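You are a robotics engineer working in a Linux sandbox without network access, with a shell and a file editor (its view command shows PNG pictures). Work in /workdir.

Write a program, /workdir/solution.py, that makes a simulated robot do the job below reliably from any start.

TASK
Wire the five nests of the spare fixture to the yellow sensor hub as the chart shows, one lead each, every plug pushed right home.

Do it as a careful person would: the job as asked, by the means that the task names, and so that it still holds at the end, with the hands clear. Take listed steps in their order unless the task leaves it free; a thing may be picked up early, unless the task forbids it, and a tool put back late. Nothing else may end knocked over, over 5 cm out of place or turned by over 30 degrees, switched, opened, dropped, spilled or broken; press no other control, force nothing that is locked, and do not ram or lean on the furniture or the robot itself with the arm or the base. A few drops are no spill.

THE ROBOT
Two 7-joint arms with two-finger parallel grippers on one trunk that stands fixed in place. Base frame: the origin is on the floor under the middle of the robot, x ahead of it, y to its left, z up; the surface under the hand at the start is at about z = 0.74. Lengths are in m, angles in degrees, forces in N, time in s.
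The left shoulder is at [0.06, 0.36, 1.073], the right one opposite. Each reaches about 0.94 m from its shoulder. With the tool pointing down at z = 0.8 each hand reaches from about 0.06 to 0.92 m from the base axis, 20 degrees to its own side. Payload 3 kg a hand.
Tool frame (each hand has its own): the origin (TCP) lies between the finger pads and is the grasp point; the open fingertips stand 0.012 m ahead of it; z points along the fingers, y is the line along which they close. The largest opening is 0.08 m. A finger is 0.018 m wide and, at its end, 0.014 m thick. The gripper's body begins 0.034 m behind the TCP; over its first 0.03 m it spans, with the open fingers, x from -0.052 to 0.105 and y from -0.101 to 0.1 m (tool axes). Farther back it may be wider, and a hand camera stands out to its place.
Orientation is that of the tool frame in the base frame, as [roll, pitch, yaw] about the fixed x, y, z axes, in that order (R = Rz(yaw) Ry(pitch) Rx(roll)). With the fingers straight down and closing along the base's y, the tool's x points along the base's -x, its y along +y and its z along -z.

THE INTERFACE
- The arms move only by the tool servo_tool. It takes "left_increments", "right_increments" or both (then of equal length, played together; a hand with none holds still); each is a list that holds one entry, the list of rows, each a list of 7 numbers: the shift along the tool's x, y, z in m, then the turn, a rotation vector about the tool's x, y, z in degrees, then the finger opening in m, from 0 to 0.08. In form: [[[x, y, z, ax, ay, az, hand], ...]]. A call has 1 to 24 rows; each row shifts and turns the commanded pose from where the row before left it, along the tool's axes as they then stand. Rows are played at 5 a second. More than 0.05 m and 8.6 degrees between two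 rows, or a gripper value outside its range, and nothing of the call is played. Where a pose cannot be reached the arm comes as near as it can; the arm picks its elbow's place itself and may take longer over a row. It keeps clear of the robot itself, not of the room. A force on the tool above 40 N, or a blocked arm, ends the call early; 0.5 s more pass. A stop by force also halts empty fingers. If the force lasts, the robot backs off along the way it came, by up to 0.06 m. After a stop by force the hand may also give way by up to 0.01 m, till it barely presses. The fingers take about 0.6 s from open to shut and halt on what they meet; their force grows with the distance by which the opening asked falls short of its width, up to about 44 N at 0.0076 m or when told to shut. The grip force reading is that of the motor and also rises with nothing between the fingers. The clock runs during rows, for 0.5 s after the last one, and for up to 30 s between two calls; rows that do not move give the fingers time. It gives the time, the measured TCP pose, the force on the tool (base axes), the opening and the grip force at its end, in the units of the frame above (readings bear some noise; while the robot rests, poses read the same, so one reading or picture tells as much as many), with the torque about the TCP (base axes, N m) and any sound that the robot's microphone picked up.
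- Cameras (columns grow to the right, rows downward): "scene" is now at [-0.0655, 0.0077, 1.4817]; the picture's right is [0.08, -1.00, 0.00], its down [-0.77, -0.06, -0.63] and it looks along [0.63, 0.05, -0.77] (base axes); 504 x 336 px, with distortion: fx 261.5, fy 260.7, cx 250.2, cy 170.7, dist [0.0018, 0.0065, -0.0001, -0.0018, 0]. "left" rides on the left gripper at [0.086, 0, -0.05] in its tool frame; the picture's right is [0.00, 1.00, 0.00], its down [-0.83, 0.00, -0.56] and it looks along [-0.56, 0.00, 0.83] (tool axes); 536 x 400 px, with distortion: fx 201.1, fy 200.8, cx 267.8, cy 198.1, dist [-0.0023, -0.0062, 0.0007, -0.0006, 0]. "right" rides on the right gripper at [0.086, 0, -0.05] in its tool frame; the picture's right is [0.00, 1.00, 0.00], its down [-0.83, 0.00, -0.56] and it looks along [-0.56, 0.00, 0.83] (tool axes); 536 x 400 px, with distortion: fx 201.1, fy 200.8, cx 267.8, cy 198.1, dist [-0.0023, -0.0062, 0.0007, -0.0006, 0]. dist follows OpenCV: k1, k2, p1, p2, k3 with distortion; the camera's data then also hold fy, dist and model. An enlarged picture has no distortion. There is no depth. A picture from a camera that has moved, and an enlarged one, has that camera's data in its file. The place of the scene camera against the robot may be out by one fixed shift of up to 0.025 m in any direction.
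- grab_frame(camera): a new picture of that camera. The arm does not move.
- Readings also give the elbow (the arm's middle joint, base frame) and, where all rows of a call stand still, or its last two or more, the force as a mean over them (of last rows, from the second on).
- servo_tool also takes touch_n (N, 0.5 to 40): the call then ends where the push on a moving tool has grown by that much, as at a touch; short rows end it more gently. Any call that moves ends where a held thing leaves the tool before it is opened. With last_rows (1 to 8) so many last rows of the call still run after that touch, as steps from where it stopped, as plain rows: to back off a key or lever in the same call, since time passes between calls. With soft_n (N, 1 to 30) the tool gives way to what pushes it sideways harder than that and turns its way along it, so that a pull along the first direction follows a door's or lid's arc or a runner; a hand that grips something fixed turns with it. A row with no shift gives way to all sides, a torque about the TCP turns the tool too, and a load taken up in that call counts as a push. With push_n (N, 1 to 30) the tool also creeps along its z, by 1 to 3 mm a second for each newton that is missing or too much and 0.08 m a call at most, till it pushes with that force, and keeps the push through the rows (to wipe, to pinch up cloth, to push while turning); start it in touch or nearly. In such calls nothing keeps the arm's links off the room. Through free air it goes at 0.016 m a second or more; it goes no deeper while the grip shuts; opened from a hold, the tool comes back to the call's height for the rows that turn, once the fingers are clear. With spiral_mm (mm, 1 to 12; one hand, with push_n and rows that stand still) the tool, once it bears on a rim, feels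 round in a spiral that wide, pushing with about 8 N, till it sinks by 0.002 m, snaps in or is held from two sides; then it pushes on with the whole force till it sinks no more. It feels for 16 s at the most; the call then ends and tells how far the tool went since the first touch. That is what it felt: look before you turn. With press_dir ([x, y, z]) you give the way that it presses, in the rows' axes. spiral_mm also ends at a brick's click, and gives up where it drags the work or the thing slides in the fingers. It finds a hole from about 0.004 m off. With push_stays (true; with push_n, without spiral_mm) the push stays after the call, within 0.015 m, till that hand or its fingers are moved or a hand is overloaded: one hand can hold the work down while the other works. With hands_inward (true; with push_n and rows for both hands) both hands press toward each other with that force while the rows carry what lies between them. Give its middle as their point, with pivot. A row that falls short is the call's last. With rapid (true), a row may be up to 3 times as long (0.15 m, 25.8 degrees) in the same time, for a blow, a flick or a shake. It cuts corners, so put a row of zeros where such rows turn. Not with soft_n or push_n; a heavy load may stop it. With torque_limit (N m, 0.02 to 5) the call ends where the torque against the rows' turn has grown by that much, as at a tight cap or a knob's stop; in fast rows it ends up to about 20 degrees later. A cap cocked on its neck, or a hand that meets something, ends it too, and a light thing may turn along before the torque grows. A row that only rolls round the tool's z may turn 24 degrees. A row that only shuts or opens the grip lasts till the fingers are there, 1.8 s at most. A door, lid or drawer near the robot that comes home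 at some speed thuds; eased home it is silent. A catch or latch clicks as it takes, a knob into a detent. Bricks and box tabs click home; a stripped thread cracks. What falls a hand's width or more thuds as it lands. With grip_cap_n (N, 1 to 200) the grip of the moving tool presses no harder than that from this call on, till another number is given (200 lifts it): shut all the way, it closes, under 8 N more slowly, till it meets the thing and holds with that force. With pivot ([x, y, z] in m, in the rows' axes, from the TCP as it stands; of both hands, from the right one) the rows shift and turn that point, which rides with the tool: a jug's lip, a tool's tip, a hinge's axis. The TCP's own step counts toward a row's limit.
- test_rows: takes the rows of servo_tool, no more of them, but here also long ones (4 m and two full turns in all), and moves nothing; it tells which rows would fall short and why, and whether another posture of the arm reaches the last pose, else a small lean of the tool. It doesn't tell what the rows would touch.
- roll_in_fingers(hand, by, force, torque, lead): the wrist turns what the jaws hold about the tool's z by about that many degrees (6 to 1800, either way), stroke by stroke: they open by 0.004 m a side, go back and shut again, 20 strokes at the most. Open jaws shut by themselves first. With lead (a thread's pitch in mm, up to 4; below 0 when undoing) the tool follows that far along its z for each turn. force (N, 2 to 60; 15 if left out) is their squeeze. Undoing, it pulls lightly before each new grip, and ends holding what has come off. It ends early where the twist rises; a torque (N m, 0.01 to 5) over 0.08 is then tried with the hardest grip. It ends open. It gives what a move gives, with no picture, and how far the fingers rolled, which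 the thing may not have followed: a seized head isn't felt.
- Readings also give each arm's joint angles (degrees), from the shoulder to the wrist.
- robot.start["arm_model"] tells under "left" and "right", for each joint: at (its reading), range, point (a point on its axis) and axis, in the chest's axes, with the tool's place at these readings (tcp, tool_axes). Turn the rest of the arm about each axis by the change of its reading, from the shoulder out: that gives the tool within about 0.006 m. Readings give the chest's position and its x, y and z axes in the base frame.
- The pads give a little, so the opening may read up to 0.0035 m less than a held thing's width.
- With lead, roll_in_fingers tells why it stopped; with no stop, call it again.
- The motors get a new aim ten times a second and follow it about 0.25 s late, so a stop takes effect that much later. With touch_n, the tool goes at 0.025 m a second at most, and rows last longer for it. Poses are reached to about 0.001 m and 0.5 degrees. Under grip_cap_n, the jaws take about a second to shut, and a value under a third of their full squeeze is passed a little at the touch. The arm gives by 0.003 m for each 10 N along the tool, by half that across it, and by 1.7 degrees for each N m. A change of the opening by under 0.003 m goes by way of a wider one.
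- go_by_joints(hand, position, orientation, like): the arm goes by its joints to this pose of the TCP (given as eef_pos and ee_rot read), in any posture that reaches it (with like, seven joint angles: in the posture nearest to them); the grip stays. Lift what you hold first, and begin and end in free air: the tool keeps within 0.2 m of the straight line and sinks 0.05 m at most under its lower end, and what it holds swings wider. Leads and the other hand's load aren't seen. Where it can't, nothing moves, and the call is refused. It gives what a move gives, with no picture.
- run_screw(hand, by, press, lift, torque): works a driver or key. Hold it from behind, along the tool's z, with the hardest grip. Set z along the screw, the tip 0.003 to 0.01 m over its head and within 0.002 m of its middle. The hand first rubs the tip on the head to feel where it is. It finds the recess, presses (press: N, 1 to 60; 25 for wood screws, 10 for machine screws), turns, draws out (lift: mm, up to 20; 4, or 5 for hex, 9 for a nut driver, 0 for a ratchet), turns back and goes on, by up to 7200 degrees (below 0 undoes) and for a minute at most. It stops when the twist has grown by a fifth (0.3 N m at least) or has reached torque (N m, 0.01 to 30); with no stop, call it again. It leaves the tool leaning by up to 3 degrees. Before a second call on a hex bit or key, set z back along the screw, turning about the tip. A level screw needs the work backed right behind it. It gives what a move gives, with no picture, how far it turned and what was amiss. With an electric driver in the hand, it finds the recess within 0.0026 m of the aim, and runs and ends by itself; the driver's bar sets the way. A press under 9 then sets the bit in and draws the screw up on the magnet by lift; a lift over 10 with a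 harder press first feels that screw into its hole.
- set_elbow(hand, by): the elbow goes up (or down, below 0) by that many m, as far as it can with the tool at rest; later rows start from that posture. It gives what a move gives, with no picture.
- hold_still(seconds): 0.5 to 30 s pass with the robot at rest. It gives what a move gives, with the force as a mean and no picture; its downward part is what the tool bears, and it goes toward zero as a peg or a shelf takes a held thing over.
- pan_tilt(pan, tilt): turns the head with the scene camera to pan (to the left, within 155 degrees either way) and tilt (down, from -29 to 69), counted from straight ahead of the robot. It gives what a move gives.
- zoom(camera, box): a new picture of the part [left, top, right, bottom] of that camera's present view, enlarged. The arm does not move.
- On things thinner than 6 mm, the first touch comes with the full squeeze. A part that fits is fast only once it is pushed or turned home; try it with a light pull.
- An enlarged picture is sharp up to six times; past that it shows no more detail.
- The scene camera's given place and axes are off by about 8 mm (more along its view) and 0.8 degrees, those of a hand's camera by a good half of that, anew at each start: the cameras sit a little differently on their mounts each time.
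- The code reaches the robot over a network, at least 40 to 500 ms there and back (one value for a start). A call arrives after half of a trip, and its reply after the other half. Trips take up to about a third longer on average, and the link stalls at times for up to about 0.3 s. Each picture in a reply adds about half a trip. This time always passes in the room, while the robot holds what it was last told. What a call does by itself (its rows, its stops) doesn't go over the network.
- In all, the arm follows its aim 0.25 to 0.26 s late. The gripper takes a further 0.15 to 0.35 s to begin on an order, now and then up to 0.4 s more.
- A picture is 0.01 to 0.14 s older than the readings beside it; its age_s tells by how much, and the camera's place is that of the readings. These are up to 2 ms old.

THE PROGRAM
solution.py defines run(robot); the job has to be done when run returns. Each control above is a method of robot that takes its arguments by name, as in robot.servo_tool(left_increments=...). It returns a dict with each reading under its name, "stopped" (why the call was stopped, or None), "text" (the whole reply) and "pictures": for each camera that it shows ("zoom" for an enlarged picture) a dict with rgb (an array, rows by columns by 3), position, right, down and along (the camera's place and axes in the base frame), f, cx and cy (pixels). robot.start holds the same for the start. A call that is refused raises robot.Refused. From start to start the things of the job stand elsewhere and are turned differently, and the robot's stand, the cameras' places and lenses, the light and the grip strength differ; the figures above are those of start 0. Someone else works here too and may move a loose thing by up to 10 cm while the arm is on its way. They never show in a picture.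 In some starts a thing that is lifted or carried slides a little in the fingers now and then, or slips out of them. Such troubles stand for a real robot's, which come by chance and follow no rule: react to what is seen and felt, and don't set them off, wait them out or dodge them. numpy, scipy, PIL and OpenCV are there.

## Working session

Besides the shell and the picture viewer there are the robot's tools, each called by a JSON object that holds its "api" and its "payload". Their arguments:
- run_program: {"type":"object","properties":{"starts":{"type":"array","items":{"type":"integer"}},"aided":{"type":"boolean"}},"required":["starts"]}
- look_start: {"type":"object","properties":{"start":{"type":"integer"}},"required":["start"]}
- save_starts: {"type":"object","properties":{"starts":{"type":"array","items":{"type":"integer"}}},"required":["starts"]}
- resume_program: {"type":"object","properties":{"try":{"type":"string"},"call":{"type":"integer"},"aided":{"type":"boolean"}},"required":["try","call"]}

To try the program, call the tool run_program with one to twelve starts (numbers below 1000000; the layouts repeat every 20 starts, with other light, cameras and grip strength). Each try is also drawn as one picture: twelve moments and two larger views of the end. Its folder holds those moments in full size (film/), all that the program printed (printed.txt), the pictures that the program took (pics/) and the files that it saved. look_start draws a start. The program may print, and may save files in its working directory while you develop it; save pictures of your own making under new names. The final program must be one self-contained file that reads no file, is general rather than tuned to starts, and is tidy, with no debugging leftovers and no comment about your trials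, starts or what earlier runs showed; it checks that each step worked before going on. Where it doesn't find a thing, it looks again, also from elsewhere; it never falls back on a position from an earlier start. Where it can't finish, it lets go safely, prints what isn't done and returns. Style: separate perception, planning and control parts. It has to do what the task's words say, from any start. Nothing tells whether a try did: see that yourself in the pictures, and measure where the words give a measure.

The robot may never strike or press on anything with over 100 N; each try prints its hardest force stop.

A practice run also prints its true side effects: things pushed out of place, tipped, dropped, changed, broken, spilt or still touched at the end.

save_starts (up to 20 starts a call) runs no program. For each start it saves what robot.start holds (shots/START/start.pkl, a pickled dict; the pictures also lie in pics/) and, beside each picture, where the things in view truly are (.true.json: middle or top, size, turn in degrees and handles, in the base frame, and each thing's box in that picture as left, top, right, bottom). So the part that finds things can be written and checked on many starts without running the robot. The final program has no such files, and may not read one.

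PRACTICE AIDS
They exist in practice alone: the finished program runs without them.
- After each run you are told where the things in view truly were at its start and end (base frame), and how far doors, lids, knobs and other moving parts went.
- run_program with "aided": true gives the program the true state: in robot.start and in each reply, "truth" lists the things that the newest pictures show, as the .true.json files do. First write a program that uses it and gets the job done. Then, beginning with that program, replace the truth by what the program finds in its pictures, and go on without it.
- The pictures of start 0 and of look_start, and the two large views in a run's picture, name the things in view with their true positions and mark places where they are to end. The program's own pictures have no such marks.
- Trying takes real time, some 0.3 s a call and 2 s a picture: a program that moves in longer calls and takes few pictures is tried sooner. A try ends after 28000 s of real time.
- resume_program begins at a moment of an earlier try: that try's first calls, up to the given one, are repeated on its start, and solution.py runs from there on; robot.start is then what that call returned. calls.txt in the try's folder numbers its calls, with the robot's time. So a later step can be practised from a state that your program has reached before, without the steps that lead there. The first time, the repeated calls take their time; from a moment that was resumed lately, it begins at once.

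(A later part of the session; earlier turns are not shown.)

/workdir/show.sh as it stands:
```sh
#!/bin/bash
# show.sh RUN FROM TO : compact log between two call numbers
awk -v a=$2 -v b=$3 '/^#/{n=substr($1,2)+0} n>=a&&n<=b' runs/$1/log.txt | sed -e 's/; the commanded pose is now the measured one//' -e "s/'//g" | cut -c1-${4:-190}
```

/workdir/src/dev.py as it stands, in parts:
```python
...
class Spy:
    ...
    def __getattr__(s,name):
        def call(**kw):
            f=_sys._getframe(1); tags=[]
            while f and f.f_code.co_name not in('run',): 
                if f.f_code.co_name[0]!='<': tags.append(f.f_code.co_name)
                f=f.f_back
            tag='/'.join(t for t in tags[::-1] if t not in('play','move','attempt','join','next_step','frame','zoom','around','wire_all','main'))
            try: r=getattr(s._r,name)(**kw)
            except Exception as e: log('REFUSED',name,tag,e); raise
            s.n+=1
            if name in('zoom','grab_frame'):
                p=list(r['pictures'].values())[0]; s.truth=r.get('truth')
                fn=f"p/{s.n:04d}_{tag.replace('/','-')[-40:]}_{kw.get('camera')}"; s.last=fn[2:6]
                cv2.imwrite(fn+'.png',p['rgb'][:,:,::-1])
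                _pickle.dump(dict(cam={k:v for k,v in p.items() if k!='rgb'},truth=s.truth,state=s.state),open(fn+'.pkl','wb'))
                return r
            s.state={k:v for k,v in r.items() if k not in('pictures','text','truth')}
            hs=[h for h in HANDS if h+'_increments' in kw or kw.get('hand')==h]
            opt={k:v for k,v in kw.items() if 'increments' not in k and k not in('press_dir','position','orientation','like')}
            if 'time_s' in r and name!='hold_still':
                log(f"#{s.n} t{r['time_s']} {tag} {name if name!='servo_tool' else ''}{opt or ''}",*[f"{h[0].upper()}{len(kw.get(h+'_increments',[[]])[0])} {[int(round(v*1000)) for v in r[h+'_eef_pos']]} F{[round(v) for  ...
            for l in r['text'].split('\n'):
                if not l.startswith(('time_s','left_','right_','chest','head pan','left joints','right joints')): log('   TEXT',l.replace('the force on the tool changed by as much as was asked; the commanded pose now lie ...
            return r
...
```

```bash
cd /workdir && cat src/1_perc.py
```

```text
# -------------------------------------------------------------------------------- perception

class View:
    """A picture with its camera. `error` shifts and turns the camera along its own axes."""

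    def __init__(self, picture, error=np.zeros(6)):
        self.picture = picture
        self.rgb = picture["rgb"]
        given = np.array([picture["right"], picture["down"], picture["along"]], float)
        self.eye = np.array(picture["position"], float) + error[:3] @ given
        self.axes = Rotation.from_rotvec(error[3:]).as_matrix() @ given

    def project(self, points):
        seen = (np.asarray(points, float) - self.eye) @ self.axes.T
        depth = np.maximum(seen[..., 2], 1e-3)
        x, y = np.clip(seen[..., 0] / depth, -2, 2), np.clip(seen[..., 1] / depth, -2, 2)
        k1, k2, p1, p2, k3 = self.picture.get("dist", np.zeros(5))
        r2 = x * x + y * y
        bend = 1 + r2 * (k1 + r2 * (k2 + r2 * k3))
        u = x * bend + 2 * p1 * x * y + p2 * (r2 + 2 * x * x)
        v = y * bend + 2 * p2 * x * y + p1 * (r2 + 2 * y * y)
        f = self.picture["f"]
        return np.stack([u * f + self.picture["cx"], v * self.picture.get("fy", f) + self.picture["cy"]], -1)

    def shows(self, points):
        pixels = self.project(points)
        return np.all((pixels >= 0) & (pixels <= np.array(self.rgb.shape[1::-1]) - 1), axis=-1)

    def colours(self, points):
        """The colours that the picture shows at these points of the room."""
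        pixels = self.project(points).astype(np.float32)
        flat = np.pad(pixels.reshape(-1, 2), ((0, -pixels[..., 0].size % 1000), (0, 0)))
        found = cv2.remap(self.rgb.astype(np.float32), flat.reshape(-1, 1000, 2), None,
                          cv2.INTER_LINEAR, borderMode=cv2.BORDER_REPLICATE)
        return found.reshape(-1, 3)[:pixels[..., 0].size].reshape(*pixels.shape[:-1], 3)

    def on_table(self, pixels):
        """The points of the table that an enlarged picture shows at these pixels."""
        flat = (pixels - [self.picture["cx"], self.picture["cy"]]) / self.picture["f"]
        rays = flat @ self.axes[:2] + self.axes[2]
        return self.eye + rays * (TABLE_Z - self.eye[2]) / rays[:, 2:]

    def cable_at(self, points):
        return yellowness(self.colours(points)) > 0.12

    def upright(self):
        """An enlarged picture, turned round if it stands on its head."""
        if self.axes[1] @ UP < 0:
            return self
        height, width = self.rgb.shape[:2]
        return View({**self.picture, "rgb": self.rgb[::-1, ::-1].copy(), "position": self.eye,
                     "right": -self.axes[0], "down": -self.axes[1], "along": self.axes[2],
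                     "cx": width - 1 - self.picture["cx"], "cy": height - 1 - self.picture["cy"]})


def zoom_box(pixels, shape, margin):
    size = np.array(shape[1::-1], float)
    low, high = pixels.min(0), pixels.max(0)
    half = size / 2 * np.clip(((high - low) / size).max() * margin, 1 / 6, 1)
    middle = np.clip((low + high) / 2, half, size - half)
    return [int(round(edge)) for edge in (*(middle - half), *(middle + half))]


def plane_grid(middle, reach, step):
    """Points of a level plane around `middle`, as an array of x by y by 3."""
    xs, ys = (np.arange(-r, r, step) for r in reach)
    return middle + np.stack(np.meshgrid(xs, ys, [0.0], indexing="ij"), -1)[:, :, 0]


def yellowness(rgb):
    rgb = np.asarray(rgb, np.float32)
    return (np.minimum(rgb[..., 0], rgb[..., 1]) - rgb[..., 2]) / (rgb.sum(-1) + 30)


def brightness(rgb):
    return np.log(rgb.mean(-1) + 10)


def outlines(mask):
    return cv2.findContours(mask.astype(np.uint8), cv2.RETR_EXTERNAL, cv2.CHAIN_APPROX_NONE)[0]


def find_hub(view):
    """The rough middle of the hub, a yellow bar on the table, or None."""
    step = 0.002
    grid = plane_grid(np.array([0.6, 0, TABLE_Z + 0.025]), (0.35, 0.6), step)
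    mask = ((yellowness(view.colours(grid)) > 0.17) & view.shows(grid)).astype(np.uint8)
    mask = cv2.morphologyEx(mask, cv2.MORPH_OPEN, np.ones((5, 5)))
    mask = cv2.morphologyEx(mask, cv2.MORPH_CLOSE, np.ones((19, 19)))
    bars = []
    for outline in outlines(mask):
        (column, row), sides, _ = cv2.minAreaRect(outline)
        misfit = abs(max(sides) * step - 5.4 * HUB_PITCH) + abs(min(sides) * step - 0.075)
        bars.append((misfit, int(row), int(column)))
    return grid[min(bars)[1:]] if bars and min(bars)[0] < 0.1 else None


# The chart seen flat: a yellow label's width, height, pitch and left edge; the sheet's corners.
CHART_LABEL = (150, 54, 70, 420)
CHART_SHEET = ((102, 418), (607, 418), (607, -66), (102, -66))


def find_chart_labels(rgb):
    """The corners of the chart's five yellow labels, from the top down, or None."""
    labels = []
    for outline in outlines(yellowness(rgb) > 0.17):
        points = cv2.convexHull(outline)[:, 0].astype(np.float32)
        sides = cv2.minAreaRect(points)[1]
        if min(sides) >= 4 and 1.5 < max(sides) / min(sides) < 6 \
                and cv2.contourArea(outline) > 0.45 * sides[0] * sides[1]:
            spread = (points - points.mean(0)) / np.ptp(points, axis=0)
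            corners = [points[np.argmax(spread @ way)] for way in ((-1, -1), (1, -1), (1, 1), (-1, 1))]
            labels.append((np.array(corners), max(sides)))
    for top, width in sorted(labels, key=lambda label: label[0][:, 1].mean()):
        stack = [top]
        for corners, size in sorted(labels, key=lambda label: label[0][:, 1].mean()):
            across, down = (corners - stack[-1]).mean(0) / width
            if abs(across) < 0.25 and 0.15 < down < 0.75 and 0.7 < size / width < 1.3:
                stack.append(corners)
        if len(stack) == 5:
            return np.array(stack)
    return None


def glyph_shape(mask):
    """The last character in a mask of writing, at a standard size and with unit norm."""
    boxes = [cv2.boundingRect(outline) for outline in outlines(mask)]
    boxes = [box for box in boxes if 0.35 < box[3] / mask.shape[0] < 0.95]
    if not boxes:
        return np.zeros(20 * 28)
    x, y, width, height = max(boxes)
    glyph = mask[y:y + height, x:x + width].astype(np.float32)
    glyph = cv2.GaussianBlur(cv2.resize(glyph, (20, 28), interpolation=cv2.INTER_AREA), (0, 0), 1.2)
    return unit(glyph.ravel() - glyph.mean() + 1e-9)


def read_characters(masks, alphabet):
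    """For each mask the index of its last character in the alphabet (each once), or None."""
    models = [glyph_shape(cv2.putText(np.zeros((100, 100), np.uint8), character, (15, 80),
                                      cv2.FONT_HERSHEY_SIMPLEX, 2.6, 1, 11)) for character in alphabet]
    likeness = np.array([glyph_shape(mask) for mask in masks]) @ np.array(models).T
    rows, found = linear_sum_assignment(likeness, maximize=True)
    return found if np.sort(likeness[rows, found])[1] > 0.45 else None


def chart_homography(rgb):
    """The map from the picture to the chart's sheet seen flat, or None."""
    labels = find_chart_labels(rgb)
    if labels is None:
        return None
    width, height, pitch, lead_in = CHART_LABEL
    flat = np.array([[(lead_in + x, 20 + pitch * row + y) for x, y in
                      ((0, 0), (width, 0), (width, height), (0, height))] for row in range(5)], np.float32)
    return cv2.findHomography(labels.reshape(-1, 2), flat.reshape(-1, 2))[0]


def chart_corners(homography):
    """The sheet's corners in the picture: bottom left, bottom right, top right, top left."""
    return cv2.perspectiveTransform(np.float32([CHART_SHEET]), np.linalg.inv(homography))[0]


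def read_chart(rgb, homography):
    """The chart's lines as pairs of (nest, hub socket), both counted from 0, or None."""
    width, height, pitch, lead_in = CHART_LABEL
    grey = cv2.warpPerspective(rgb, homography, (lead_in + width, 40 + 5 * pitch))[..., 0]
    paper = np.median(grey[:, lead_in - 40:lead_in - 10])
    letters, digits = [], []
    for row in range(5):
        line = grey[20 + pitch * row:20 + pitch * row + height]
        label = line[2:-2, lead_in + 4:-4]
        letters.append(label < 0.62 * np.percentile(label, 75))
        plates = [cv2.boundingRect(outline) for outline in outlines(cv2.morphologyEx(
            (line[:, :lead_in - 10] < 0.62 * paper).astype(np.uint8), cv2.MORPH_OPEN, np.ones((7, 7))))]
        plates = [plate for plate in plates if plate[3] > 0.6 * height]
        if not plates:
            return None
        x, y, across, tall = max(plates)
        label = line[y + 2:y + tall - 2, max(x + across - width, 0):x + across - 4]
        digits.append(label > 0.62 * paper)
    nests, sockets = read_characters(digits, "12345"), read_characters(letters, "ABCDE")
    return None if nests is None or sockets is None else sorted(zip(nests.tolist(), sockets.tolist()))


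def centre_ring(view, middle):
    """Fit a socket's two circles. Gives their middle, or None where they are not clean."""
    ways, radii = level(np.arange(0, 360, 7.5)), np.arange(0.002, 0.0135, 0.00025)
    design = np.block([[ways[:, :2], np.ones((48, 1)), np.zeros((48, 1))],
                       [ways[:, :2], np.zeros((48, 1)), np.ones((48, 1))]])
    for _ in range(3):
        blue = view.colours(middle + ways[:, None] * radii[:, None])[..., 2]
        slope = np.gradient(cv2.GaussianBlur(blue, (9, 1), 1.5), axis=1)
        weights = [np.maximum(sign * slope, 0) ** 2 * np.exp(-((radii - radius) / 0.002) ** 2) + 1e-9
                   for radius, sign in ((0.005, 1), (0.01, -1))]
        edges = 1000 * np.concatenate([weight @ radii / weight.sum(1) for weight in weights])
        fit = least_squares(lambda q: design @ q - edges, [0, 0, 5, 10], loss="soft_l1", f_scale=0.15)
        middle = middle + np.append(fit.x[:2], 0) / 1000
    return middle if np.median(abs(fit.fun)) < 0.22 else None


def find_rings(view, around):
    """Middles of the sockets (bright rings round dark holes) that the view shows near a place."""
    grid = plane_grid(np.append(around[:2], TABLE_Z + SOCKET_HEIGHT), (0.15, 0.3), 0.001)
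    blue = cv2.GaussianBlur(np.log(view.colours(grid)[..., 2] + 12), (0, 0), 0.8)

    def moved(by):
        return cv2.warpAffine(blue, np.float32([[1, 0, by[0]], [0, 1, by[1]]]), blue.shape[::-1],
                              borderMode=cv2.BORDER_REPLICATE)

    contrasts = [np.minimum(moved(7.5 * way) - moved(2.5 * way), 2 * (moved(7.5 * way) - moved(12 * way)))
                 for way in level(np.arange(0, 360, 22.5))]
    score = np.sort(contrasts, axis=0)[4:9].mean(0)
    peaks = grid[(score == maximum_filter(score, 9)) & (score > 0.18) & view.shows(grid)]
    rings = [centre_ring(view, peak) for peak in peaks]
    return [ring for ring in rings if ring is not None]


def find_row(rings, pitch, middle):
    """The five evenly spaced places, from the left, that most of the rings lie at, or None."""
    rings, best, row = np.array(rings), 0, None
    for a in rings:
        for b in rings:
            steps = np.linalg.norm(b - a) / pitch
            if round(steps) not in (2, 3, 4) or abs(steps - round(steps)) > 0.1 or b[1] > a[1]:
                continue
            for first in range(round(steps) - 4, 1):
                places = a + np.arange(first, first + 5)[:, None] * unit(b - a) * pitch
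                near = np.linalg.norm(rings - places[:, None], axis=2) < 0.012
                seen = near.sum(1)
                merit = np.minimum(seen, 2).sum() + 0.01 * seen.sum() - np.linalg.norm(places[2] - middle) / pitch
                if np.count_nonzero(seen) >= 3 and merit > best:
                    best, row = merit, places
    return row


def locate_sockets(sightings, hub):
    """Fit both rows of sockets, and the errors of the hand cameras, to what these have seen.

    `sightings` lists (hand, view, rings). Gives (the ten sockets, errors by hand), or None.
    """
    rings = [ring for _, _, found in sightings for ring in found]
    hub_row = find_row(rings, HUB_PITCH, hub) if rings else None
    if hub_row is None:
        return None
    others = [ring for ring in rings if np.linalg.norm(hub_row - ring, axis=1).min() > 0.03]
    nest_row = find_row(others, NEST_PITCH, hub_row[2])
    if nest_row is None:
        return None
    guess = np.vstack([nest_row, hub_row])
    matches = []
    for hand, view, found in sightings:
        found = [ring for ring in found if np.linalg.norm(guess - ring, axis=1).min() < 0.018]
        if len(found) >= 3:
            matches.append((HANDS.index(hand), view.picture, view.project(found),
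                            [np.linalg.norm(guess - ring, axis=1).argmin() for ring in found]))
    if any(sum(match[0] == index for match in matches) < 3 for index in (0, 1)):
        return None

    def sockets(q):
        rows = q[12:].reshape(2, 2, 3)
        return guess + np.vstack([shift + np.arange(-2, 3)[:, None] * step for shift, step in rows])

    def misfit(q):
        pixels = [View(picture, q[6 * index:6 * index + 6]).project(sockets(q)[which]) - seen
                  for index, picture, seen, which in matches]
        return np.concatenate([np.vstack(pixels).ravel(), q[:12] * np.tile([20] * 3 + [10] * 3, 2)])

    fit = least_squares(misfit, np.zeros(24), loss="soft_l1", f_scale=0.2, x_scale=0.001)
    if np.median(abs(fit.fun)) > 0.3:
        return None
    return sockets(fit.x), dict(zip(HANDS, fit.x[:12].reshape(2, 6)))


@dataclass
class Plug:
    """A plug's middle, and the unit vector from there to its tip."""
    middle: np.ndarray
    axis: np.ndarray

    def at(self, behind_tip):
        return self.middle + np.multiply.outer(PLUG_LENGTH / 2 - np.asarray(behind_tip), self.axis)


def plug_likeness(view, middles, axes):
    """How well each guess shows a bright collar, a black body and a yellow cable (good from 1)."""
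    across = unit(np.cross(axes, middles - view.eye))

    def colours(places):
        behind, aside = np.array(places).T / 1000
        return view.colours(middles[:, None] + (PLUG_LENGTH / 2 - behind)[:, None] * axes[:, None]
                            + aside[:, None] * across[:, None])

    body = brightness(colours([(29, -3.5), (29, 3.5), (35, 0), (42, -3.5), (42, 3.5), (49, 0), (54.5, 0)]))
    body = (body.mean(1) + np.sort(body)[:, -2]) / 2
    collar = np.sort(brightness(colours([(15, 0), (18, -3), (18, 3), (22, -3), (22, 3)])))[:, 1] - body
    flanks = brightness(colours([(behind, sign * aside) for sign in (-1, 1) for behind, aside in
                                 ((30, 10), (40, 10), (50, 8.5), (56, 7))])) - body[:, None]
    cable = yellowness(colours([(61.5, 0), (65, 0)])).mean(1) - np.maximum(
        yellowness(colours([(54, 0), (18, 0)])).max(1), 0)
    signs = np.stack([collar / 0.5, np.sort(flanks)[:, 3:6].mean(1) / 0.4, cable / 0.08])
    seen = view.shows(middles + 0.02 * axes) & view.shows(middles - 0.035 * axes)
    return np.where(seen, np.minimum(signs.min(0), 1.5) + 0.05 * (signs.sum(0) + flanks.mean(1)), 0)


PLUG_SIDES = np.array([(3, 4.5), (6, 4.5), (9, 4.5), (14.5, 7.5), (17, 7.5), (20, 7.5), (23, 7.5), (29, 7),
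                       (35, 7), (41, 7), (48, 5.6), (51, 4.6), (53.5, 4.05), (56, 3.5)]) / 1000


def plug_outline(plug, eye):
    """Points of a plug's outline as seen from `eye`, the ways across it, and which way it darkens."""
    across = unit(np.cross(plug.axis, plug.middle - eye))
    near = np.cross(plug.axis, across)
    near *= np.sign(near @ (eye - plug.middle))
    behind, radius = PLUG_SIDES.T
    lean = radius[:, None] / ((eye - plug.middle) @ near)
    points = [plug.at(behind) + radius[:, None] * (sign * across * np.sqrt(1 - lean ** 2) + lean * near)
              for sign in (-1, 1)]
    ways = [np.tile(sign * across, (len(behind), 1)) for sign in (-1, 1)]
    black = [behind > 0.0253] * 2
    for behind, radius, outward, silhouette in ((0, 0.0036, 1, True), (0.0253, 0.0069, 1, False),
                                                (PLUG_LENGTH, 0.0031, -1, False)):
        facing = np.sign(outward * plug.axis @ (eye - plug.at(behind))) if silhouette else -1
        turn = np.radians([-35, -12, 12, 35])[:, None]
        points.append(plug.at(behind) + radius * (np.sin(turn) * across - facing * np.cos(turn) * near))
        ways.append(np.tile(outward * plug.axis, (4, 1)))
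        black.append([not silhouette] * 4)
    return np.vstack(points), np.vstack(ways), np.concatenate(black)


def find_edges(view, plug, reach):
    """The edges that the view shows within `reach` of a plug's outline, with a weight for each."""
    points, ways, black = plug_outline(plug, view.eye)
    along = unit(np.cross(ways, points - view.eye))
    offsets = np.linspace(-1.5, 1.5, 41) * reach
    strips = view.colours(points[:, None, None] + offsets[:, None, None] * ways[:, None, None]
                          + np.linspace(-0.0006, 0.0006, 3)[:, None] * along[:, None, None]).mean(2)
    slope = np.gradient(cv2.GaussianBlur(np.sqrt(strips + 5), (7, 1), 1.2), axis=1)
    strength = np.where(black[:, None], np.maximum(slope.mean(2), 0), np.sqrt((slope ** 2).mean(2)))
    peak = np.argmax(strength * np.exp(-(offsets / reach) ** 2), axis=1)
    window = strength ** 2 * (abs(np.arange(41) - peak[:, None]) <= 4) + 1e-12
    found = points + (window @ offsets / window.sum(1))[:, None] * ways
    normals = unit(np.cross(along, found - view.eye))
    trust = np.where(black | (reach < 0.0018), 1, 0.3)
    return found, normals, np.minimum(np.sqrt(window.sum(1)) / 0.4, 1) * view.shows(found) * trust


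def fit_plug(views, guess, shift_slack, turn_slack):
    """Fit the plug's shape to its edges. The slacks tell how far the guess may be off, by axis.

    Gives the plug and the share of its outline that has an edge close by.
    """
    slack = np.concatenate([shift_slack, np.radians(turn_slack)])

    def posed(q):
        return Plug(guess.middle + q[:3] * slack[:3], Rotation.from_rotvec(q[3:] * slack[3:]).apply(guess.axis))

    def misses(q):
        return np.concatenate([((plug_outline(posed(q), view.eye)[0] - found) * normals).sum(1)
                               for view, (found, normals, _) in zip(views, edges)])

    q = np.zeros(6)
    for reach in (0.003, 0.002, 0.0015, 0.001, 0.001):
        edges = [find_edges(view, posed(q), reach) for view in views]
        weights = np.concatenate([weight for _, _, weight in edges])
        for _ in range(3):
            miss = misses(q)
            trust = weights / (reach / 5) / np.sqrt(1 + (miss / (reach / 5)) ** 2)
            slopes = np.stack([(misses(q + step) - miss) / 1e-3 for step in np.eye(6) * 1e-3], 1)
            q = q - np.linalg.lstsq(np.vstack([slopes * trust[:, None], np.eye(6)]),
                                    np.concatenate([miss * trust, q]), rcond=None)[0]
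    return posed(q), np.mean((abs(misses(q)) < 0.0005) * (weights > 0.3))


def best_guesses(view, middles, axes, apart):
    """The likeliest plugs among all pairs of middles and axes, no two of them close together."""
    if not len(middles):
        return []
    likeness = np.array([plug_likeness(view, middles, np.tile(axis, (len(middles), 1))) for axis in axes])
    merit, plugs = likeness.max(0), []
    while merit.max() > 1:
        best = merit.argmax()
        plugs.append(Plug(middles[best], axes[likeness[:, best].argmax()]))
        merit[np.linalg.norm(middles - middles[best], axis=1) < apart] = 0
    return plugs


def find_lying_plugs(view, around, reach):
    """The plugs that lie on the table near a place."""
    grid = plane_grid(np.append(around[:2], TABLE_Z + PLUG_RADIUS), reach, 0.002)
    colours = view.colours(grid)
    light = brightness(colours)
    likely = (maximum_filter(yellowness(colours), 41) > 0.1) & (maximum_filter(light, 15) - light > 0.4)
    guesses = best_guesses(view, grid[likely & view.shows(grid)], level(np.arange(0, 360, 7.5)), 0.012)
    fits = [fit_plug([view], guess, (0.004, 0.004, 0.0005), (2, 2, 8)) for guess in guesses]
    return [plug for plug, share in fits if share > 0.45]


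def tilted(plug, eye, angle):
    """The plug that looks as long from `eye`, but is tilted toward it by this angle."""
    sight = plug.middle - eye
    axis = Rotation.from_rotvec(angle * unit(np.cross(sight, plug.axis)), degrees=True).apply(plug.axis)
    scale = np.linalg.norm(np.cross(axis, sight)) / np.linalg.norm(np.cross(plug.axis, sight))
    return Plug(eye + scale * sight, axis)


def best_fit(views, guesses, shift_slack, turn_slack):
    return max((fit_plug(views, guess, shift_slack, turn_slack) for guess in guesses), key=lambda fit: fit[1])


def find_hanging_plug(view, around, reach, tilt_slack):
    """The plug that hangs, tip down, near a place, or None. A bent cable makes it hang crooked."""
    distance = np.linalg.norm(around - view.eye)
    ahead = unit(around - view.eye)
    across = unit(np.cross(ahead, UP))
    spread = np.arange(-reach, reach, 0.002)
    rays = unit(ahead * distance + spread[:, None, None] * across + spread[:, None] * np.cross(across, ahead))
    rays = rays.reshape(-1, 3)
    rays = rays[brightness(view.colours(view.eye + rays)) < np.log(70)]
    depths = np.geomspace(max(distance - reach, 0.06), distance + reach + 0.04, 11)
    middles = view.eye + (depths[:, None, None] * rays).reshape(-1, 3)
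    axes = unit([tilt * across - UP for tilt in np.linspace(-0.6, 0.6, 9)])
    slacks = [0.02] * 3, [tilt_slack] * 3
    for guess in best_guesses(view, middles, axes, 0.03)[:4]:
        plug, _ = best_fit([view], [tilted(guess, view.eye, n * tilt_slack) for n in (0, -1.3, -2.6, 1.5)], *slacks)
        plug, share = fit_plug([view], plug, *slacks)
        if share > 0.5 and np.linalg.norm(plug.middle - around) < 1.4 * reach:
            return plug
    return None


def find_cable(views, around, reach):
    """Points near a place that all the views show as cable, and the cable's direction at each."""
    grid = plane_grid(np.append(around[:2], TABLE_Z + 0.0025), (reach, reach), 0.002).reshape(-1, 3)
    points = (grid + np.arange(0, 0.12, 0.002)[:, None, None] * UP).reshape(-1, 3)
    for view in views:
        points = points[view.cable_at(points) & view.shows(points)] if len(points) else points
    found = []
    for point in points[::max(len(points) // 80, 1)]:
        near = points[np.linalg.norm(points - point, axis=1) < 0.012]
        if len(near) > 8:
            spread, ways = np.linalg.eigh(np.cov(near.T))
            if spread[2] > 4 * spread[1]:
                found.append((near.mean(0), ways[:, 2]))
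    return found


def find_held_plug(views, known=None):
    """The plug between the fingers, from views in the tool's frame, or None.

    `known` is how it lay before; that is preferred unless the views speak clearly against it.
    """
    middles = np.stack(np.meshgrid(np.arange(-0.014, 0.021, 0.002), np.arange(-0.001, 0.0011, 0.001),
                                   np.arange(-0.004, 0.027, 0.0015)), -1).reshape(-1, 3)
    axes = [np.array([np.sin(slant), 0, np.cos(slant)]) for slant in np.radians((8, 16, 24, 32, 40))]
    guesses = [guess for axis in axes for guess in best_guesses(views[-1], middles, [axis], 1)]
    guesses += [Plug(np.array([x, 0, depth]), axes[2]) for x in (-0.005, 0.002) for depth in (0.008, 0.012, 0.016)]
    plug, share = best_fit(views, guesses, (0.01, 0.002, 0.01), (3, 12, 3))
    if known:
        same, same_share = fit_plug(views, known, (0.0004, 0.001, 0.0004), (2, 1, 2))
        if same_share > share - 0.1:
            plug, share = same, same_share
    return plug if share > 0.45 else None


def socket_state(view, mouth):
    """Whether a plug is "home" or "raised" in this socket or it is "empty"; None if it is hidden."""
    guesses = [Plug(mouth + (PLUG_LENGTH / 2 - depth) * UP, -UP) for depth in (PIN_LENGTH, 0.007, 0.002)]
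    plug, share = best_fit([view], guesses, (0.001, 0.001, 0.004), (2, 2, 2))
    if share > 0.4:
        return "home" if mouth[2] - plug.at(0)[2] > PIN_LENGTH - 0.0025 else "raised"
    return None if centre_ring(view, mouth) is None else "empty"


class Cameras:
    """Takes pictures, aimed at places of the room, and keeps the cameras' fitted errors."""

    def __init__(self, robot, arms):
        self.robot, self.arms = robot, arms
        self.errors = {camera: np.zeros(6) for camera in (*HANDS, "scene")}
        self.scene = robot.start["pictures"]["scene"]
        self.mounts = {}
        for hand in HANDS:
            picture, pose = robot.start["pictures"][hand], arms.pose[hand]
            self.mounts[hand] = {way: np.array(picture[way]) @ pose.axes for way in ("right", "down", "along")}
            self.mounts[hand]["position"] = pose.to_tool(picture["position"])

    def frame(self, camera):
        return View(self.robot.grab_frame(camera=camera)["pictures"][camera], self.errors[camera])

    def turn_head(self, pan, tilt):
        self.robot.pan_tilt(pan=pan, tilt=tilt)
        self.scene = self.frame("scene").picture

    def whole(self, camera):
        """The camera's last known whole view: that of a hand in the tool's frame."""
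        picture = self.scene if camera == "scene" else {**self.robot.start["pictures"][camera], **self.mounts[camera]}
        return View(picture, self.errors[camera])

    def zoom(self, camera, points, margin=1.1):
        """An enlarged picture that holds these points of the room."""
        whole = self.whole(camera)
        pixels = whole.project(points if camera == "scene" else self.arms.pose[camera].to_tool(points))
        picture = self.robot.zoom(camera=camera, box=zoom_box(pixels, whole.rgb.shape, margin))["pictures"]["zoom"]
        return View(picture, self.errors[camera])

    def around(self, camera, middle, reach):
        """An enlarged picture of a box in the room, given by its middle and half its sides."""
        return self.zoom(camera, middle + np.array(list(product((-1, 1), repeat=3))) * reach, 1)

    def in_fingers(self, hand):
        """An enlarged picture of what the fingers hold, with its camera in the tool's frame."""
        span = self.arms.pose[hand].to_base([[-0.02, 0, -0.026], [0.022, 0, 0.046]])
        return View({**self.zoom(hand, span).picture, **self.mounts[hand]}, self.errors[hand])
```

```bash
cd /workdir && for s in 25 29 31 33; do echo "== $s"; grep -n -E "FAKED|HOME|PRINT|END|force on the tool (went|exceed)|40 N" runs/021_start$s/log.txt | cut -c1-170; grep -B4 FAKED runs/021_start$s/log.txt | cut -c1-200; done
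```

```text
== 25
171:FAKED
199: HOME 0278 home [617, -46] [0.792]
200: HOME 0279 home [618, -139] [0.79]
201: HOME 0280 home [533, -22] [0.79]
202: HOME 0281 home [534, -237] [0.79]
205:PRINT All five leads are wired.
207:END 605.7
#240 t497.2 _w/plug_in/_p/glide  R6 [622,-45,818] F[0,-1,0] g14.2 J[-128,-58,141,75,41,86,-173]
#242 t508.8 _w/plug_in/_p/press {'push_n': 9, 'spiral_mm': 4} R8 [622,-46,804] F[1,1,0] g14.2 J[-127,-60,141,74,42,85,-173]
   TEXT the right tool went since the first touch: [-0.0005, 0.0007, -0.0069]
   TEXT stopped in row 8 (right hand): it sank and bears again, or is held from two sides; the commanded pose is now the measured one
FAKED
== 29
30:   TEXT stops so far: 1, the hardest at 40 N
31:   TEXT stopped in row 5 (right hand): the force on the tool passed its limit at 40 N (the readings are from after the stop); the commanded pose is now the measured on
32:   TEXT stops so far: 1, the hardest at 40 N
33:   TEXT stops so far: 1, the hardest at 40 N
35:   TEXT stops so far: 1, the hardest at 40 N
37:   TEXT stops so far: 1, the hardest at 40 N
38:   TEXT stops so far: 1, the hardest at 40 N
40:   TEXT stops so far: 1, the hardest at 40 N
42:   TEXT stops so far: 1, the hardest at 40 N
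44:   TEXT stops so far: 1, the hardest at 40 N
45:   TEXT stops so far: 1, the hardest at 40 N
47:   TEXT stops so far: 1, the hardest at 40 N
49:   TEXT stops so far: 1, the hardest at 40 N
51:   TEXT stops so far: 1, the hardest at 40 N
53:   TEXT stops so far: 1, the hardest at 40 N
54:   TEXT stops so far: 1, the hardest at 40 N
57:   TEXT stops so far: 1, the hardest at 40 N
58:   TEXT stops so far: 1, the hardest at 40 N
60:   TEXT stops so far: 1, the hardest at 40 N
62:   TEXT stops so far: 1, the hardest at 40 N
65:   TEXT stops so far: 1, the hardest at 40 N
67:   TEXT stops so far: 1, the hardest at 40 N
69:   TEXT stops so far: 1, the hardest at 40 N
70:   TEXT stops so far: 1, the hardest at 40 N
72:   TEXT stops so far: 1, the hardest at 40 N
74:   TEXT stops so far: 1, the hardest at 40 N
76:   TEXT stops so far: 1, the hardest at 40 N
78:   TEXT stops so far: 1, the hardest at 40 N
79:   TEXT stops so far: 1, the hardest at 40 N
81:   TEXT stops so far: 1, the hardest at 40 N
82:   TEXT stops so far: 1, the hardest at 40 N
84:   TEXT stops so far: 1, the hardest at 40 N
85:   TEXT stops so far: 1, the hardest at 40 N
88:   TEXT stops so far: 1, the hardest at 40 N
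89:   TEXT stops so far: 1, the hardest at 40 N
91:   TEXT stops so far: 1, the hardest at 40 N
93:   TEXT stops so far: 1, the hardest at 40 N
96:   TEXT stops so far: 1, the hardest at 40 N
98:   TEXT stops so far: 1, the hardest at 40 N
100:   TEXT stops so far: 1, the hardest at 40 N
101:   TEXT stops so far: 1, the hardest at 40 N
103:   TEXT stops so far: 1, the hardest at 40 N
105:   TEXT stops so far: 1, the hardest at 40 N
107:   TEXT stops so far: 1, the hardest at 40 N
109:   TEXT stops so far: 1, the hardest at 40 N
111:   TEXT stops so far: 1, the hardest at 40 N
113:   TEXT stops so far: 1, the hardest at 40 N
115:   TEXT stops so far: 1, the hardest at 40 N
116:   TEXT stops so far: 1, the hardest at 40 N
118:   TEXT stops so far: 1, the hardest at 40 N
119:   TEXT stops so far: 1, the hardest at 40 N
122:   TEXT stops so far: 1, the hardest at 40 N
123:   TEXT stops so far: 1, the hardest at 40 N
125:   TEXT stops so far: 1, the hardest at 40 N
126:   TEXT stops so far: 1, the hardest at 40 N
128:   TEXT stops so far: 1, the hardest at 40 N
132:   TEXT stops so far: 1, the hardest at 40 N
134:   TEXT stops so far: 1, the hardest at 40 N
136:   TEXT stops so far: 1, the hardest at 40 N
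138:   TEXT stops so far: 1, the hardest at 40 N
140:   TEXT stops so far: 1, the hardest at 40 N
141:   TEXT stops so far: 1, the hardest at 40 N
143:   TEXT stops so far: 1, the hardest at 40 N
145:   TEXT stops so far: 1, the hardest at 40 N
147:   TEXT stops so far: 1, the hardest at 40 N
149:   TEXT stops so far: 1, the hardest at 40 N
151:   TEXT stops so far: 1, the hardest at 40 N
153:   TEXT stops so far: 1, the hardest at 40 N
155:   TEXT stops so far: 1, the hardest at 40 N
156:   TEXT stops so far: 1, the hardest at 40 N
158:   TEXT stops so far: 1, the hardest at 40 N
159:   TEXT stops so far: 1, the hardest at 40 N
161:   TEXT stops so far: 1, the hardest at 40 N
162:   TEXT stops so far: 1, the hardest at 40 N
165:   TEXT stops so far: 1, the hardest at 40 N
166:   TEXT stops so far: 1, the hardest at 40 N
168:   TEXT stops so far: 1, the hardest at 40 N
169:   TEXT stops so far: 1, the hardest at 40 N
171:   TEXT stops so far: 1, the hardest at 40 N
175:   TEXT stops so far: 1, the hardest at 40 N
177:   TEXT stops so far: 1, the hardest at 40 N
179:   TEXT stops so far: 1, the hardest at 40 N
181:   TEXT stops so far: 1, the hardest at 40 N
183:   TEXT stops so far: 1, the hardest at 40 N
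184:   TEXT stops so far: 1, the hardest at 40 N
186:   TEXT stops so far: 1, the hardest at 40 N
188:   TEXT stops so far: 1, the hardest at 40 N
190:   TEXT stops so far: 1, the hardest at 40 N
192:   TEXT stops so far: 1, the hardest at 40 N
194:   TEXT stops so far: 1, the hardest at 40 N
196:   TEXT stops so far: 1, the hardest at 40 N
198:   TEXT stops so far: 1, the hardest at 40 N
199:   TEXT stops so far: 1, the hardest at 40 N
200:   TEXT stops so far: 1, the hardest at 40 N
202:   TEXT stops so far: 1, the hardest at 40 N
206:   TEXT stops so far: 1, the hardest at 40 N
208:   TEXT stops so far: 1, the hardest at 40 N
210:   TEXT stops so far: 1, the hardest at 40 N
211:   TEXT stops so far: 1, the hardest at 40 N
214:   TEXT stops so far: 1, the hardest at 40 N
216:   TEXT stops so far: 1, the hardest at 40 N
217:   TEXT stops so far: 1, the hardest at 40 N
219:   TEXT stops so far: 1, the hardest at 40 N
221:   TEXT stops so far: 1, the hardest at 40 N
223:   TEXT stops so far: 1, the hardest at 40 N
224:   TEXT stops so far: 1, the hardest at 40 N
226:   TEXT stops so far: 1, the hardest at 40 N
228:   TEXT stops so far: 1, the hardest at 40 N
229:   TEXT stops so far: 1, the hardest at 40 N
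231:   TEXT stops so far: 1, the hardest at 40 N
233:   TEXT stops so far: 1, the hardest at 40 N
235:   TEXT stops so far: 1, the hardest at 40 N
236:   TEXT stops so far: 1, the hardest at 40 N
238:   TEXT stops so far: 1, the hardest at 40 N
240:   TEXT stops so far: 1, the hardest at 40 N
242:   TEXT stops so far: 1, the hardest at 40 N
244:   TEXT stops so far: 1, the hardest at 40 N
245:   TEXT stops so far: 1, the hardest at 40 N
248:   TEXT stops so far: 1, the hardest at 40 N
249:   TEXT stops so far: 1, the hardest at 40 N
251:   TEXT stops so far: 1, the hardest at 40 N
253:   TEXT stops so far: 1, the hardest at 40 N
256:   TEXT stops so far: 1, the hardest at 40 N
258:   TEXT stops so far: 1, the hardest at 40 N
260:   TEXT stops so far: 1, the hardest at 40 N
261:   TEXT stops so far: 1, the hardest at 40 N
263:   TEXT stops so far: 1, the hardest at 40 N
265:   TEXT stops so far: 1, the hardest at 40 N
267:   TEXT stops so far: 1, the hardest at 40 N
269:   TEXT stops so far: 1, the hardest at 40 N
270:   TEXT stops so far: 1, the hardest at 40 N
272:   TEXT stops so far: 1, the hardest at 40 N
273:   TEXT stops so far: 1, the hardest at 40 N
275:   TEXT stops so far: 1, the hardest at 40 N
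276:   TEXT stops so far: 1, the hardest at 40 N
279:   TEXT stops so far: 1, the hardest at 40 N
280:   TEXT stops so far: 1, the hardest at 40 N
282:   TEXT stops so far: 1, the hardest at 40 N
284:   TEXT stops so far: 1, the hardest at 40 N
286:   TEXT stops so far: 1, the hardest at 40 N
289:   TEXT stops so far: 1, the hardest at 40 N
291:   TEXT stops so far: 1, the hardest at 40 N
293:   TEXT stops so far: 1, the hardest at 40 N
294:   TEXT stops so far: 1, the hardest at 40 N
296:   TEXT stops so far: 1, the hardest at 40 N
298:   TEXT stops so far: 1, the hardest at 40 N
300:   TEXT stops so far: 1, the hardest at 40 N
302:   TEXT stops so far: 1, the hardest at 40 N
304:   TEXT stops so far: 1, the hardest at 40 N
305:   TEXT stops so far: 1, the hardest at 40 N
307:   TEXT stops so far: 1, the hardest at 40 N
308:   TEXT stops so far: 1, the hardest at 40 N
311:   TEXT stops so far: 1, the hardest at 40 N
312:   TEXT stops so far: 1, the hardest at 40 N
314:   TEXT stops so far: 1, the hardest at 40 N
315:   TEXT stops so far: 1, the hardest at 40 N
318:   TEXT stops so far: 1, the hardest at 40 N
320:   TEXT stops so far: 1, the hardest at 40 N
321:FAKED
323:   TEXT stops so far: 1, the hardest at 40 N
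325:   TEXT stops so far: 1, the hardest at 40 N
327:   TEXT stops so far: 1, the hardest at 40 N
329:   TEXT stops so far: 1, the hardest at 40 N
331:   TEXT stops so far: 1, the hardest at 40 N
333:   TEXT stops so far: 1, the hardest at 40 N
334:   TEXT stops so far: 1, the hardest at 40 N
336:   TEXT stops so far: 1, the hardest at 40 N
337:   TEXT stops so far: 1, the hardest at 40 N
339:   TEXT stops so far: 1, the hardest at 40 N
340:   TEXT stops so far: 1, the hardest at 40 N
343:   TEXT stops so far: 1, the hardest at 40 N
344:   TEXT stops so far: 1, the hardest at 40 N
346:   TEXT stops so far: 1, the hardest at 40 N
347:   TEXT stops so far: 1, the hardest at 40 N
349:   TEXT stops so far: 1, the hardest at 40 N
353:   TEXT stops so far: 1, the hardest at 40 N
355:   TEXT stops so far: 1, the hardest at 40 N
357:   TEXT stops so far: 1, the hardest at 40 N
359:   TEXT stops so far: 1, the hardest at 40 N
361:   TEXT stops so far: 1, the hardest at 40 N
362:   TEXT stops so far: 1, the hardest at 40 N
364:   TEXT stops so far: 1, the hardest at 40 N
366:   TEXT stops so far: 1, the hardest at 40 N
368:   TEXT stops so far: 1, the hardest at 40 N
370:   TEXT stops so far: 1, the hardest at 40 N
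372:   TEXT stops so far: 1, the hardest at 40 N
374:   TEXT stops so far: 1, the hardest at 40 N
376:   TEXT stops so far: 1, the hardest at 40 N
377:   TEXT stops so far: 1, the hardest at 40 N
378: HOME 0267 raised [567, -46] [0.795]
379: HOME 0268 home [567, -139] [0.79]
380: HOME 0269 home [482, -21] [0.79]
381: HOME 0270 home [483, -236] [0.79]
383:   TEXT stops so far: 1, the hardest at 40 N
385:   TEXT stops so far: 1, the hardest at 40 N
387:   TEXT stops so far: 1, the hardest at 40 N
388:   TEXT stops so far: 1, the hardest at 40 N
389: HOME 0275 raised [567, -46] [0.795]
391:   TEXT stops so far: 1, the hardest at 40 N
393:   TEXT stops so far: 1, the hardest at 40 N
395:   TEXT stops so far: 1, the hardest at 40 N
396:   TEXT stops so far: 1, the hardest at 40 N
397: HOME 0280 raised [567, -46] [0.795]
399:   TEXT stops so far: 1, the hardest at 40 N
401:   TEXT stops so far: 1, the hardest at 40 N
403:   TEXT stops so far: 1, the hardest at 40 N
404:   TEXT stops so far: 1, the hardest at 40 N
405: HOME 0285 raised [567, -46] [0.795]
407:   TEXT stops so far: 1, the hardest at 40 N
409:   TEXT stops so far: 1, the hardest at 40 N
410:   TEXT stops so far: 1, the hardest at 40 N
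412:   TEXT stops so far: 1, the hardest at 40 N
414:   TEXT stops so far: 1, the hardest at 40 N
416:   TEXT stops so far: 1, the hardest at 40 N
417:   TEXT stops so far: 1, the hardest at 40 N
419:   TEXT stops so far: 1, the hardest at 40 N
421:   TEXT stops so far: 1, the hardest at 40 N
423:   TEXT stops so far: 1, the hardest at 40 N
425:   TEXT stops so far: 1, the hardest at 40 N
427:   TEXT stops so far: 1, the hardest at 40 N
429:   TEXT stops so far: 1, the hardest at 40 N
431:   TEXT stops so far: 1, the hardest at 40 N
433:   TEXT stops so far: 1, the hardest at 40 N
434:   TEXT stops so far: 1, the hardest at 40 N
436:   TEXT stops so far: 1, the hardest at 40 N
437:   TEXT stops so far: 1, the hardest at 40 N
440:   TEXT stops so far: 1, the hardest at 40 N
441:   TEXT stops so far: 1, the hardest at 40 N
443:   TEXT stops so far: 1, the hardest at 40 N
444:   TEXT stops so far: 1, the hardest at 40 N
446:   TEXT stops so far: 1, the hardest at 40 N
450:   TEXT stops so far: 1, the hardest at 40 N
452:   TEXT stops so far: 1, the hardest at 40 N
454:   TEXT stops so far: 1, the hardest at 40 N
456:   TEXT stops so far: 1, the hardest at 40 N
458:   TEXT stops so far: 1, the hardest at 40 N
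459:   TEXT stops so far: 1, the hardest at 40 N
461:   TEXT stops so far: 1, the hardest at 40 N
463:   TEXT stops so far: 1, the hardest at 40 N
465:   TEXT stops so far: 1, the hardest at 40 N
467:   TEXT stops so far: 1, the hardest at 40 N
469:   TEXT stops so far: 1, the hardest at 40 N
471:   TEXT stops so far: 1, the hardest at 40 N
473:   TEXT stops so far: 1, the hardest at 40 N
475:   TEXT stops so far: 1, the hardest at 40 N
477:   TEXT stops so far: 1, the hardest at 40 N
478:   TEXT stops so far: 1, the hardest at 40 N
479: HOME 0328 home [567, -46] [0.79]
480: HOME 0329 home [567, -139] [0.79]
481: HOME 0330 home [482, -21] [0.79]
482: HOME 0331 home [483, -236] [0.79]
484:   TEXT stops so far: 1, the hardest at 40 N
486:   TEXT stops so far: 1, the hardest at 40 N
487:PRINT All five leads are wired.
489:   TEXT stops so far: 1, the hardest at 40 N
490:END 772.7
   TEXT the right tool went since the first touch: [0.0, -0.0003, -0.0064]
   TEXT stops so far: 1, the hardest at 40 N
   TEXT stopped in row 8 (right hand): it sank and bears again, or is held from two sides; the commanded pose is now the measured one
   TEXT stops so far: 1, the hardest at 40 N
FAKED
== 31
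183:FAKED
210: HOME 0288 home [618, -46] [0.791]
211: HOME 0289 home [618, -139] [0.79]
212: HOME 0290 home [533, -22] [0.79]
213: HOME 0291 home [534, -237] [0.79]
216:PRINT All five leads are wired.
218:END 725.1
#254 t618.5 _w/plug_in/_p/press {'push_n': 9, 'spiral_mm': 4} R8 [620,-47,805] F[1,-1,2] g13.9 J[7,55,26,76,-8,77,-148]
   TEXT the right tool went since the first touch: [0.0012, -0.0002, -0.0061]
   TEXT heard: snap
   TEXT stopped in row 8 (right hand): it sank and bears again, or is held from two sides; the commanded pose is now the measured one
FAKED
== 33
186:FAKED
205: HOME 0282 home [618, 2] [0.791]
206: HOME 0283 home [618, -90] [0.79]
207: HOME 0284 home [533, 27] [0.792]
208: HOME 0285 home [533, -188] [0.79]
211:PRINT All five leads are wired.
213:END 694.2
#258 t597.6 _w/plug_in/_p/glide  L5 [529,28,820] F[1,-1,1] g14.0 J[103,55,-58,125,78,22,-9]
#260 t611.1 _w/plug_in/_p/press {'push_n': 9, 'spiral_mm': 4} L8 [528,29,805] F[2,0,0] g14.3 J[100,54,-53,124,82,18,-13]
   TEXT the left tool went since the first touch: [-0.0012, 0.0018, -0.0054]
   TEXT stopped in row 8 (left hand): it sank and bears again, or is held from two sides; the commanded pose is now the measured one
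FAKED
```

```bash
cd /workdir && sed -i "s/if not l.startswith(('time_s',/if not l.startswith(('stops so far','time_s',/" src/dev.py && sed -i 's/| sed -e/| grep -v "stops so far" | sed -e/' show.sh && for s in 25 33; do echo "== $s"; grep -A14 FAKED runs/021_start$s/log.txt | cut -c1-170; done; echo; ./show.sh 021_start29 20 50
```

```text
== 25
FAKED
#244 t511.6 _w/plug_in/withdraw/grip  R3 [622,-46,804] F[0,0,1] g28.1 J[-127,-60,141,74,42,85,-173]
#245 t514.4 _w/plug_in/withdraw/glide {'touch_n': 6} R8 [651,-46,831] F[0,0,-1] g28.1 J[-131,-63,138,63,43,93,-172]
#246 t517.2 _w/plug_in/withdraw/glide {'touch_n': 4} R9 [672,-45,866] F[0,1,0] g28.1 J[-113,-52,129,91,45,59,-177]
#247 t522.8 _w/plug_in/withdraw/rise/glide {'touch_n': 4} R19 [671,-46,959] F[1,0,0] g28.1 J[-109,-45,123,89,40,66,-174]
#248 t528.4 _w/plug_in/withdraw/rise/glide {'touch_n': 4} R19 [671,-46,1050] F[0,0,0] g28.1 J[-109,-41,119,84,36,76,-172]
#249 t533.4 _w/plug_in/withdraw/park/glide  R22 [450,-500,1098] F[0,0,0] g80.0 J[-79,-40,50,137,32,73,-136]
#250 t536.3 _w/plug_in/withdraw/park go_by_joints{'hand': 'right'} R0 [450,-500,1100] F[0,0,0] g80.0 J[-6,-25,-11,139,-5,65,-105]
#253 t541.9 _w/plug_in/glide  L13 [534,-24,947] F[1,0,0] g13.8 J[83,18,-44,128,-22,18,63]
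#256 t545.0 _w/plug_in/glide  L5 [535,-22,876] F[0,0,0] g13.8 J[79,28,-40,128,-19,8,65]
 HELD 0258 left [7.3, 0.7, 12.1] slant 30.6 tilt 1 true [7.1, 0.4, 11.7] tilt 1
#259 t549.1 _w/plug_in/_p/push_home/glide  L8 [532,-24,833] F[-1,1,0] g13.8 J[78,35,-38,127,-18,3,67]
#261 t552.0 _w/plug_in/_p/push_home/glide {'touch_n': 4} L5 [534,-24,822] F[0,0,0] g13.8 J[77,37,-37,126,-17,2,67]
#263 t554.2 _w/plug_in/_p/push_home/glide {'touch_n': 4} L2 [534,-23,820] F[-1,-1,0] g13.8 J[78,37,-38,126,-17,1,67]
#264 t558.3 _w/plug_in/_p/push_home/press {'push_n': 22, 'spiral_mm': 4} L8 [534,-22,804] F[1,1,0] g13.8 J[78,40,-38,126,-16,0,68]
== 33
FAKED
#262 t614.3 _w/plug_in/withdraw/grip  L3 [527,30,805] F[1,0,0] g28.4 J[100,54,-53,124,82,17,-13]
#263 t617.2 _w/plug_in/withdraw/glide {'touch_n': 6} L8 [499,31,831] F[2,0,-1] g28.4 J[107,49,-57,130,78,17,-10]
#264 t620.2 _w/plug_in/withdraw/glide {'touch_n': 4} L9 [479,30,868] F[0,0,0] g28.4 J[106,42,-68,126,55,50,1]
#265 t624.5 _w/plug_in/withdraw/rise/glide {'touch_n': 4} L19 [480,31,927] F[0,0,0] g28.4 J[112,38,-77,126,48,55,5]
   TEXT stopped in row 12 (left hand): touch
#267 t629.1 _w/plug_in/withdraw/glide  L12 [479,29,867] F[0,0,0] g28.4 J[105,42,-68,126,54,50,2]
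#268 t632.1 _w/plug_in/withdraw/glide {'touch_n': 4} L11 [479,29,868] F[0,0,0] g28.4 J[94,40,-65,121,63,67,31]
#269 t637.9 _w/plug_in/withdraw/rise/glide {'touch_n': 4} L19 [480,30,959] F[0,0,0] g28.4 J[103,33,-77,120,54,73,38]
#270 t641.4 _w/plug_in/withdraw/rise/glide {'touch_n': 4} L19 [480,30,1003] F[2,0,-2] g28.5 J[107,30,-83,118,50,76,41]
   TEXT stopped in row 11 (left hand): touch
#272 t646.4 _w/plug_in/withdraw/glide  L14 [479,30,934] F[0,0,0] g28.4 J[100,35,-74,121,56,71,36]
#273 t650.0 _w/plug_in/withdraw/glide  L14 [480,30,866] F[0,0,-1] g28.4 J[93,41,-64,121,63,67,31]
#274 t654.8 _w/plug_in/withdraw/glide {'touch_n': 4} L20 [480,30,867] F[0,0,0] g28.4 J[91,42,-58,112,35,69,-26]
#275 t660.6 _w/plug_in/withdraw/rise/glide {'touch_n': 4} L19 [480,30,958] F[0,0,0] g28.0 J[96,35,-66,110,28,78,-22]

#22 t53.2 g/survey/measure_sockets/glide  R15 [558,-128,915] F[1,0,0] g80.2 J[22,23,0,107,9,71,17]
#25 t57.8 g/survey/measure_sockets/glide  R8 [568,-128,905] F[0,0,-1] g80.2 J[27,14,-3,128,-2,32,27]
#28 t64.0 g/survey/measure_sockets/glide  R16 [569,-190,910] F[0,1,-1] g80.2 J[12,20,-3,116,33,66,39]
#31 t68.0 g/survey/measure_sockets/park/rise/glide  R5 [569,-189,1029] F[0,-1,0] g80.2 J[12,10,-3,111,29,78,47]
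#32 t72.5 g/survey/measure_sockets/park/glide  R18 [510,-346,1065] F[-1,0,0] g80.2 J[6,-9,-8,128,11,72,-26]
#33 t77.0 g/survey/measure_sockets/park/glide  R18 [452,-500,1100] F[-1,0,-1] g80.2 J[7,-26,-24,138,-11,66,-100]
 CAL ([[567.5, -139.1, 774.7], [483.1, -129.2, 774.8]], {left: ([2.6, 0.7, -8.3], [0.27, -0.21, 0.27]), right: ([1.9, 4.0, -1.4], [0.23, -0.2, -0.35])}) [9, 10, 10, 10, 9, 10, 10, 10]
 CHART 0035 [(0, 3), (1, 0), (2, 4), (3, 1), (4, 2)]
 BENCH [[849.8, 62.0, 740.0], [861.1, -380.6, 740.0]] [2.8, 6.0, -4.5]
#37 t80.8 _w/pick/park/glide  L2 [450,501,1099] F[0,1,0] g80.0 J[0,-25,-18,139,-8,65,-102] R2 [449,-500,1099] F[0,0,1] g80.2 J[7,-27,-24,139,-12,65,-99]
 LYING 0039 5 of 6 [[624, 342] h-2 err[8.1, -2.7, -0.1], [592, 157] h-7 err[7.1, -1.9, -0.1], [568, 308] h-1 err[13.4, -2.6, -0.0], [682, 246] h-29 err[8.4, -2.0, -0.1], [612, 244] h-30 err[
 LYING 0039 5 of 4 [[546, -548] h21 err[4.4, -3.3, -0.0], [589, -493] h21 err[4.5, -3.1, -0.0], [519, -392] h-32 err[5.1, -1.4, -0.1], [590, -394] h-32 err[6.0, -2.0, -0.1], [546, -549] h20 
#40 t88.8 _w/pick/take_plug/glide  R18 [514,-389,1022] F[0,0,1] g80.2 J[26,-14,-29,140,-9,52,-156]
#41 t91.2 _w/pick/take_plug/glide  R8 [513,-390,851] F[-1,0,0] g80.2 J[26,10,-28,146,11,25,-171]
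 LYING 0043 1 of 1 [[513, -390] h-31 err[-1.1, 1.3, -0.1]]
#44 t95.1 _w/pick/take_plug/close_on_table/glide  R2 [507,-387,813] F[0,0,0] g31.1 J[22,16,-22,146,18,19,-177]
#45 t96.8 _w/pick/take_plug/close_on_table/glide  R4 [506,-386,775] F[0,0,0] g31.1 J[19,23,-17,144,26,15,-184]
#47 t100.6 _w/pick/take_plug/close_on_table/glide {touch_n: 3} R8 [508,-387,756] F[0,1,0] g31.1 J[16,26,-14,143,29,12,-185]
#48 t102.3 _w/pick/take_plug/close_on_table/glide {touch_n: 3} R7 [508,-388,752] F[0,0,0] g31.1 J[15,26,-13,142,29,12,-186]
   TEXT stopped in row 5 (right hand): the force on the tool passed its limit at 40 N (the readings are from after the stop)
```

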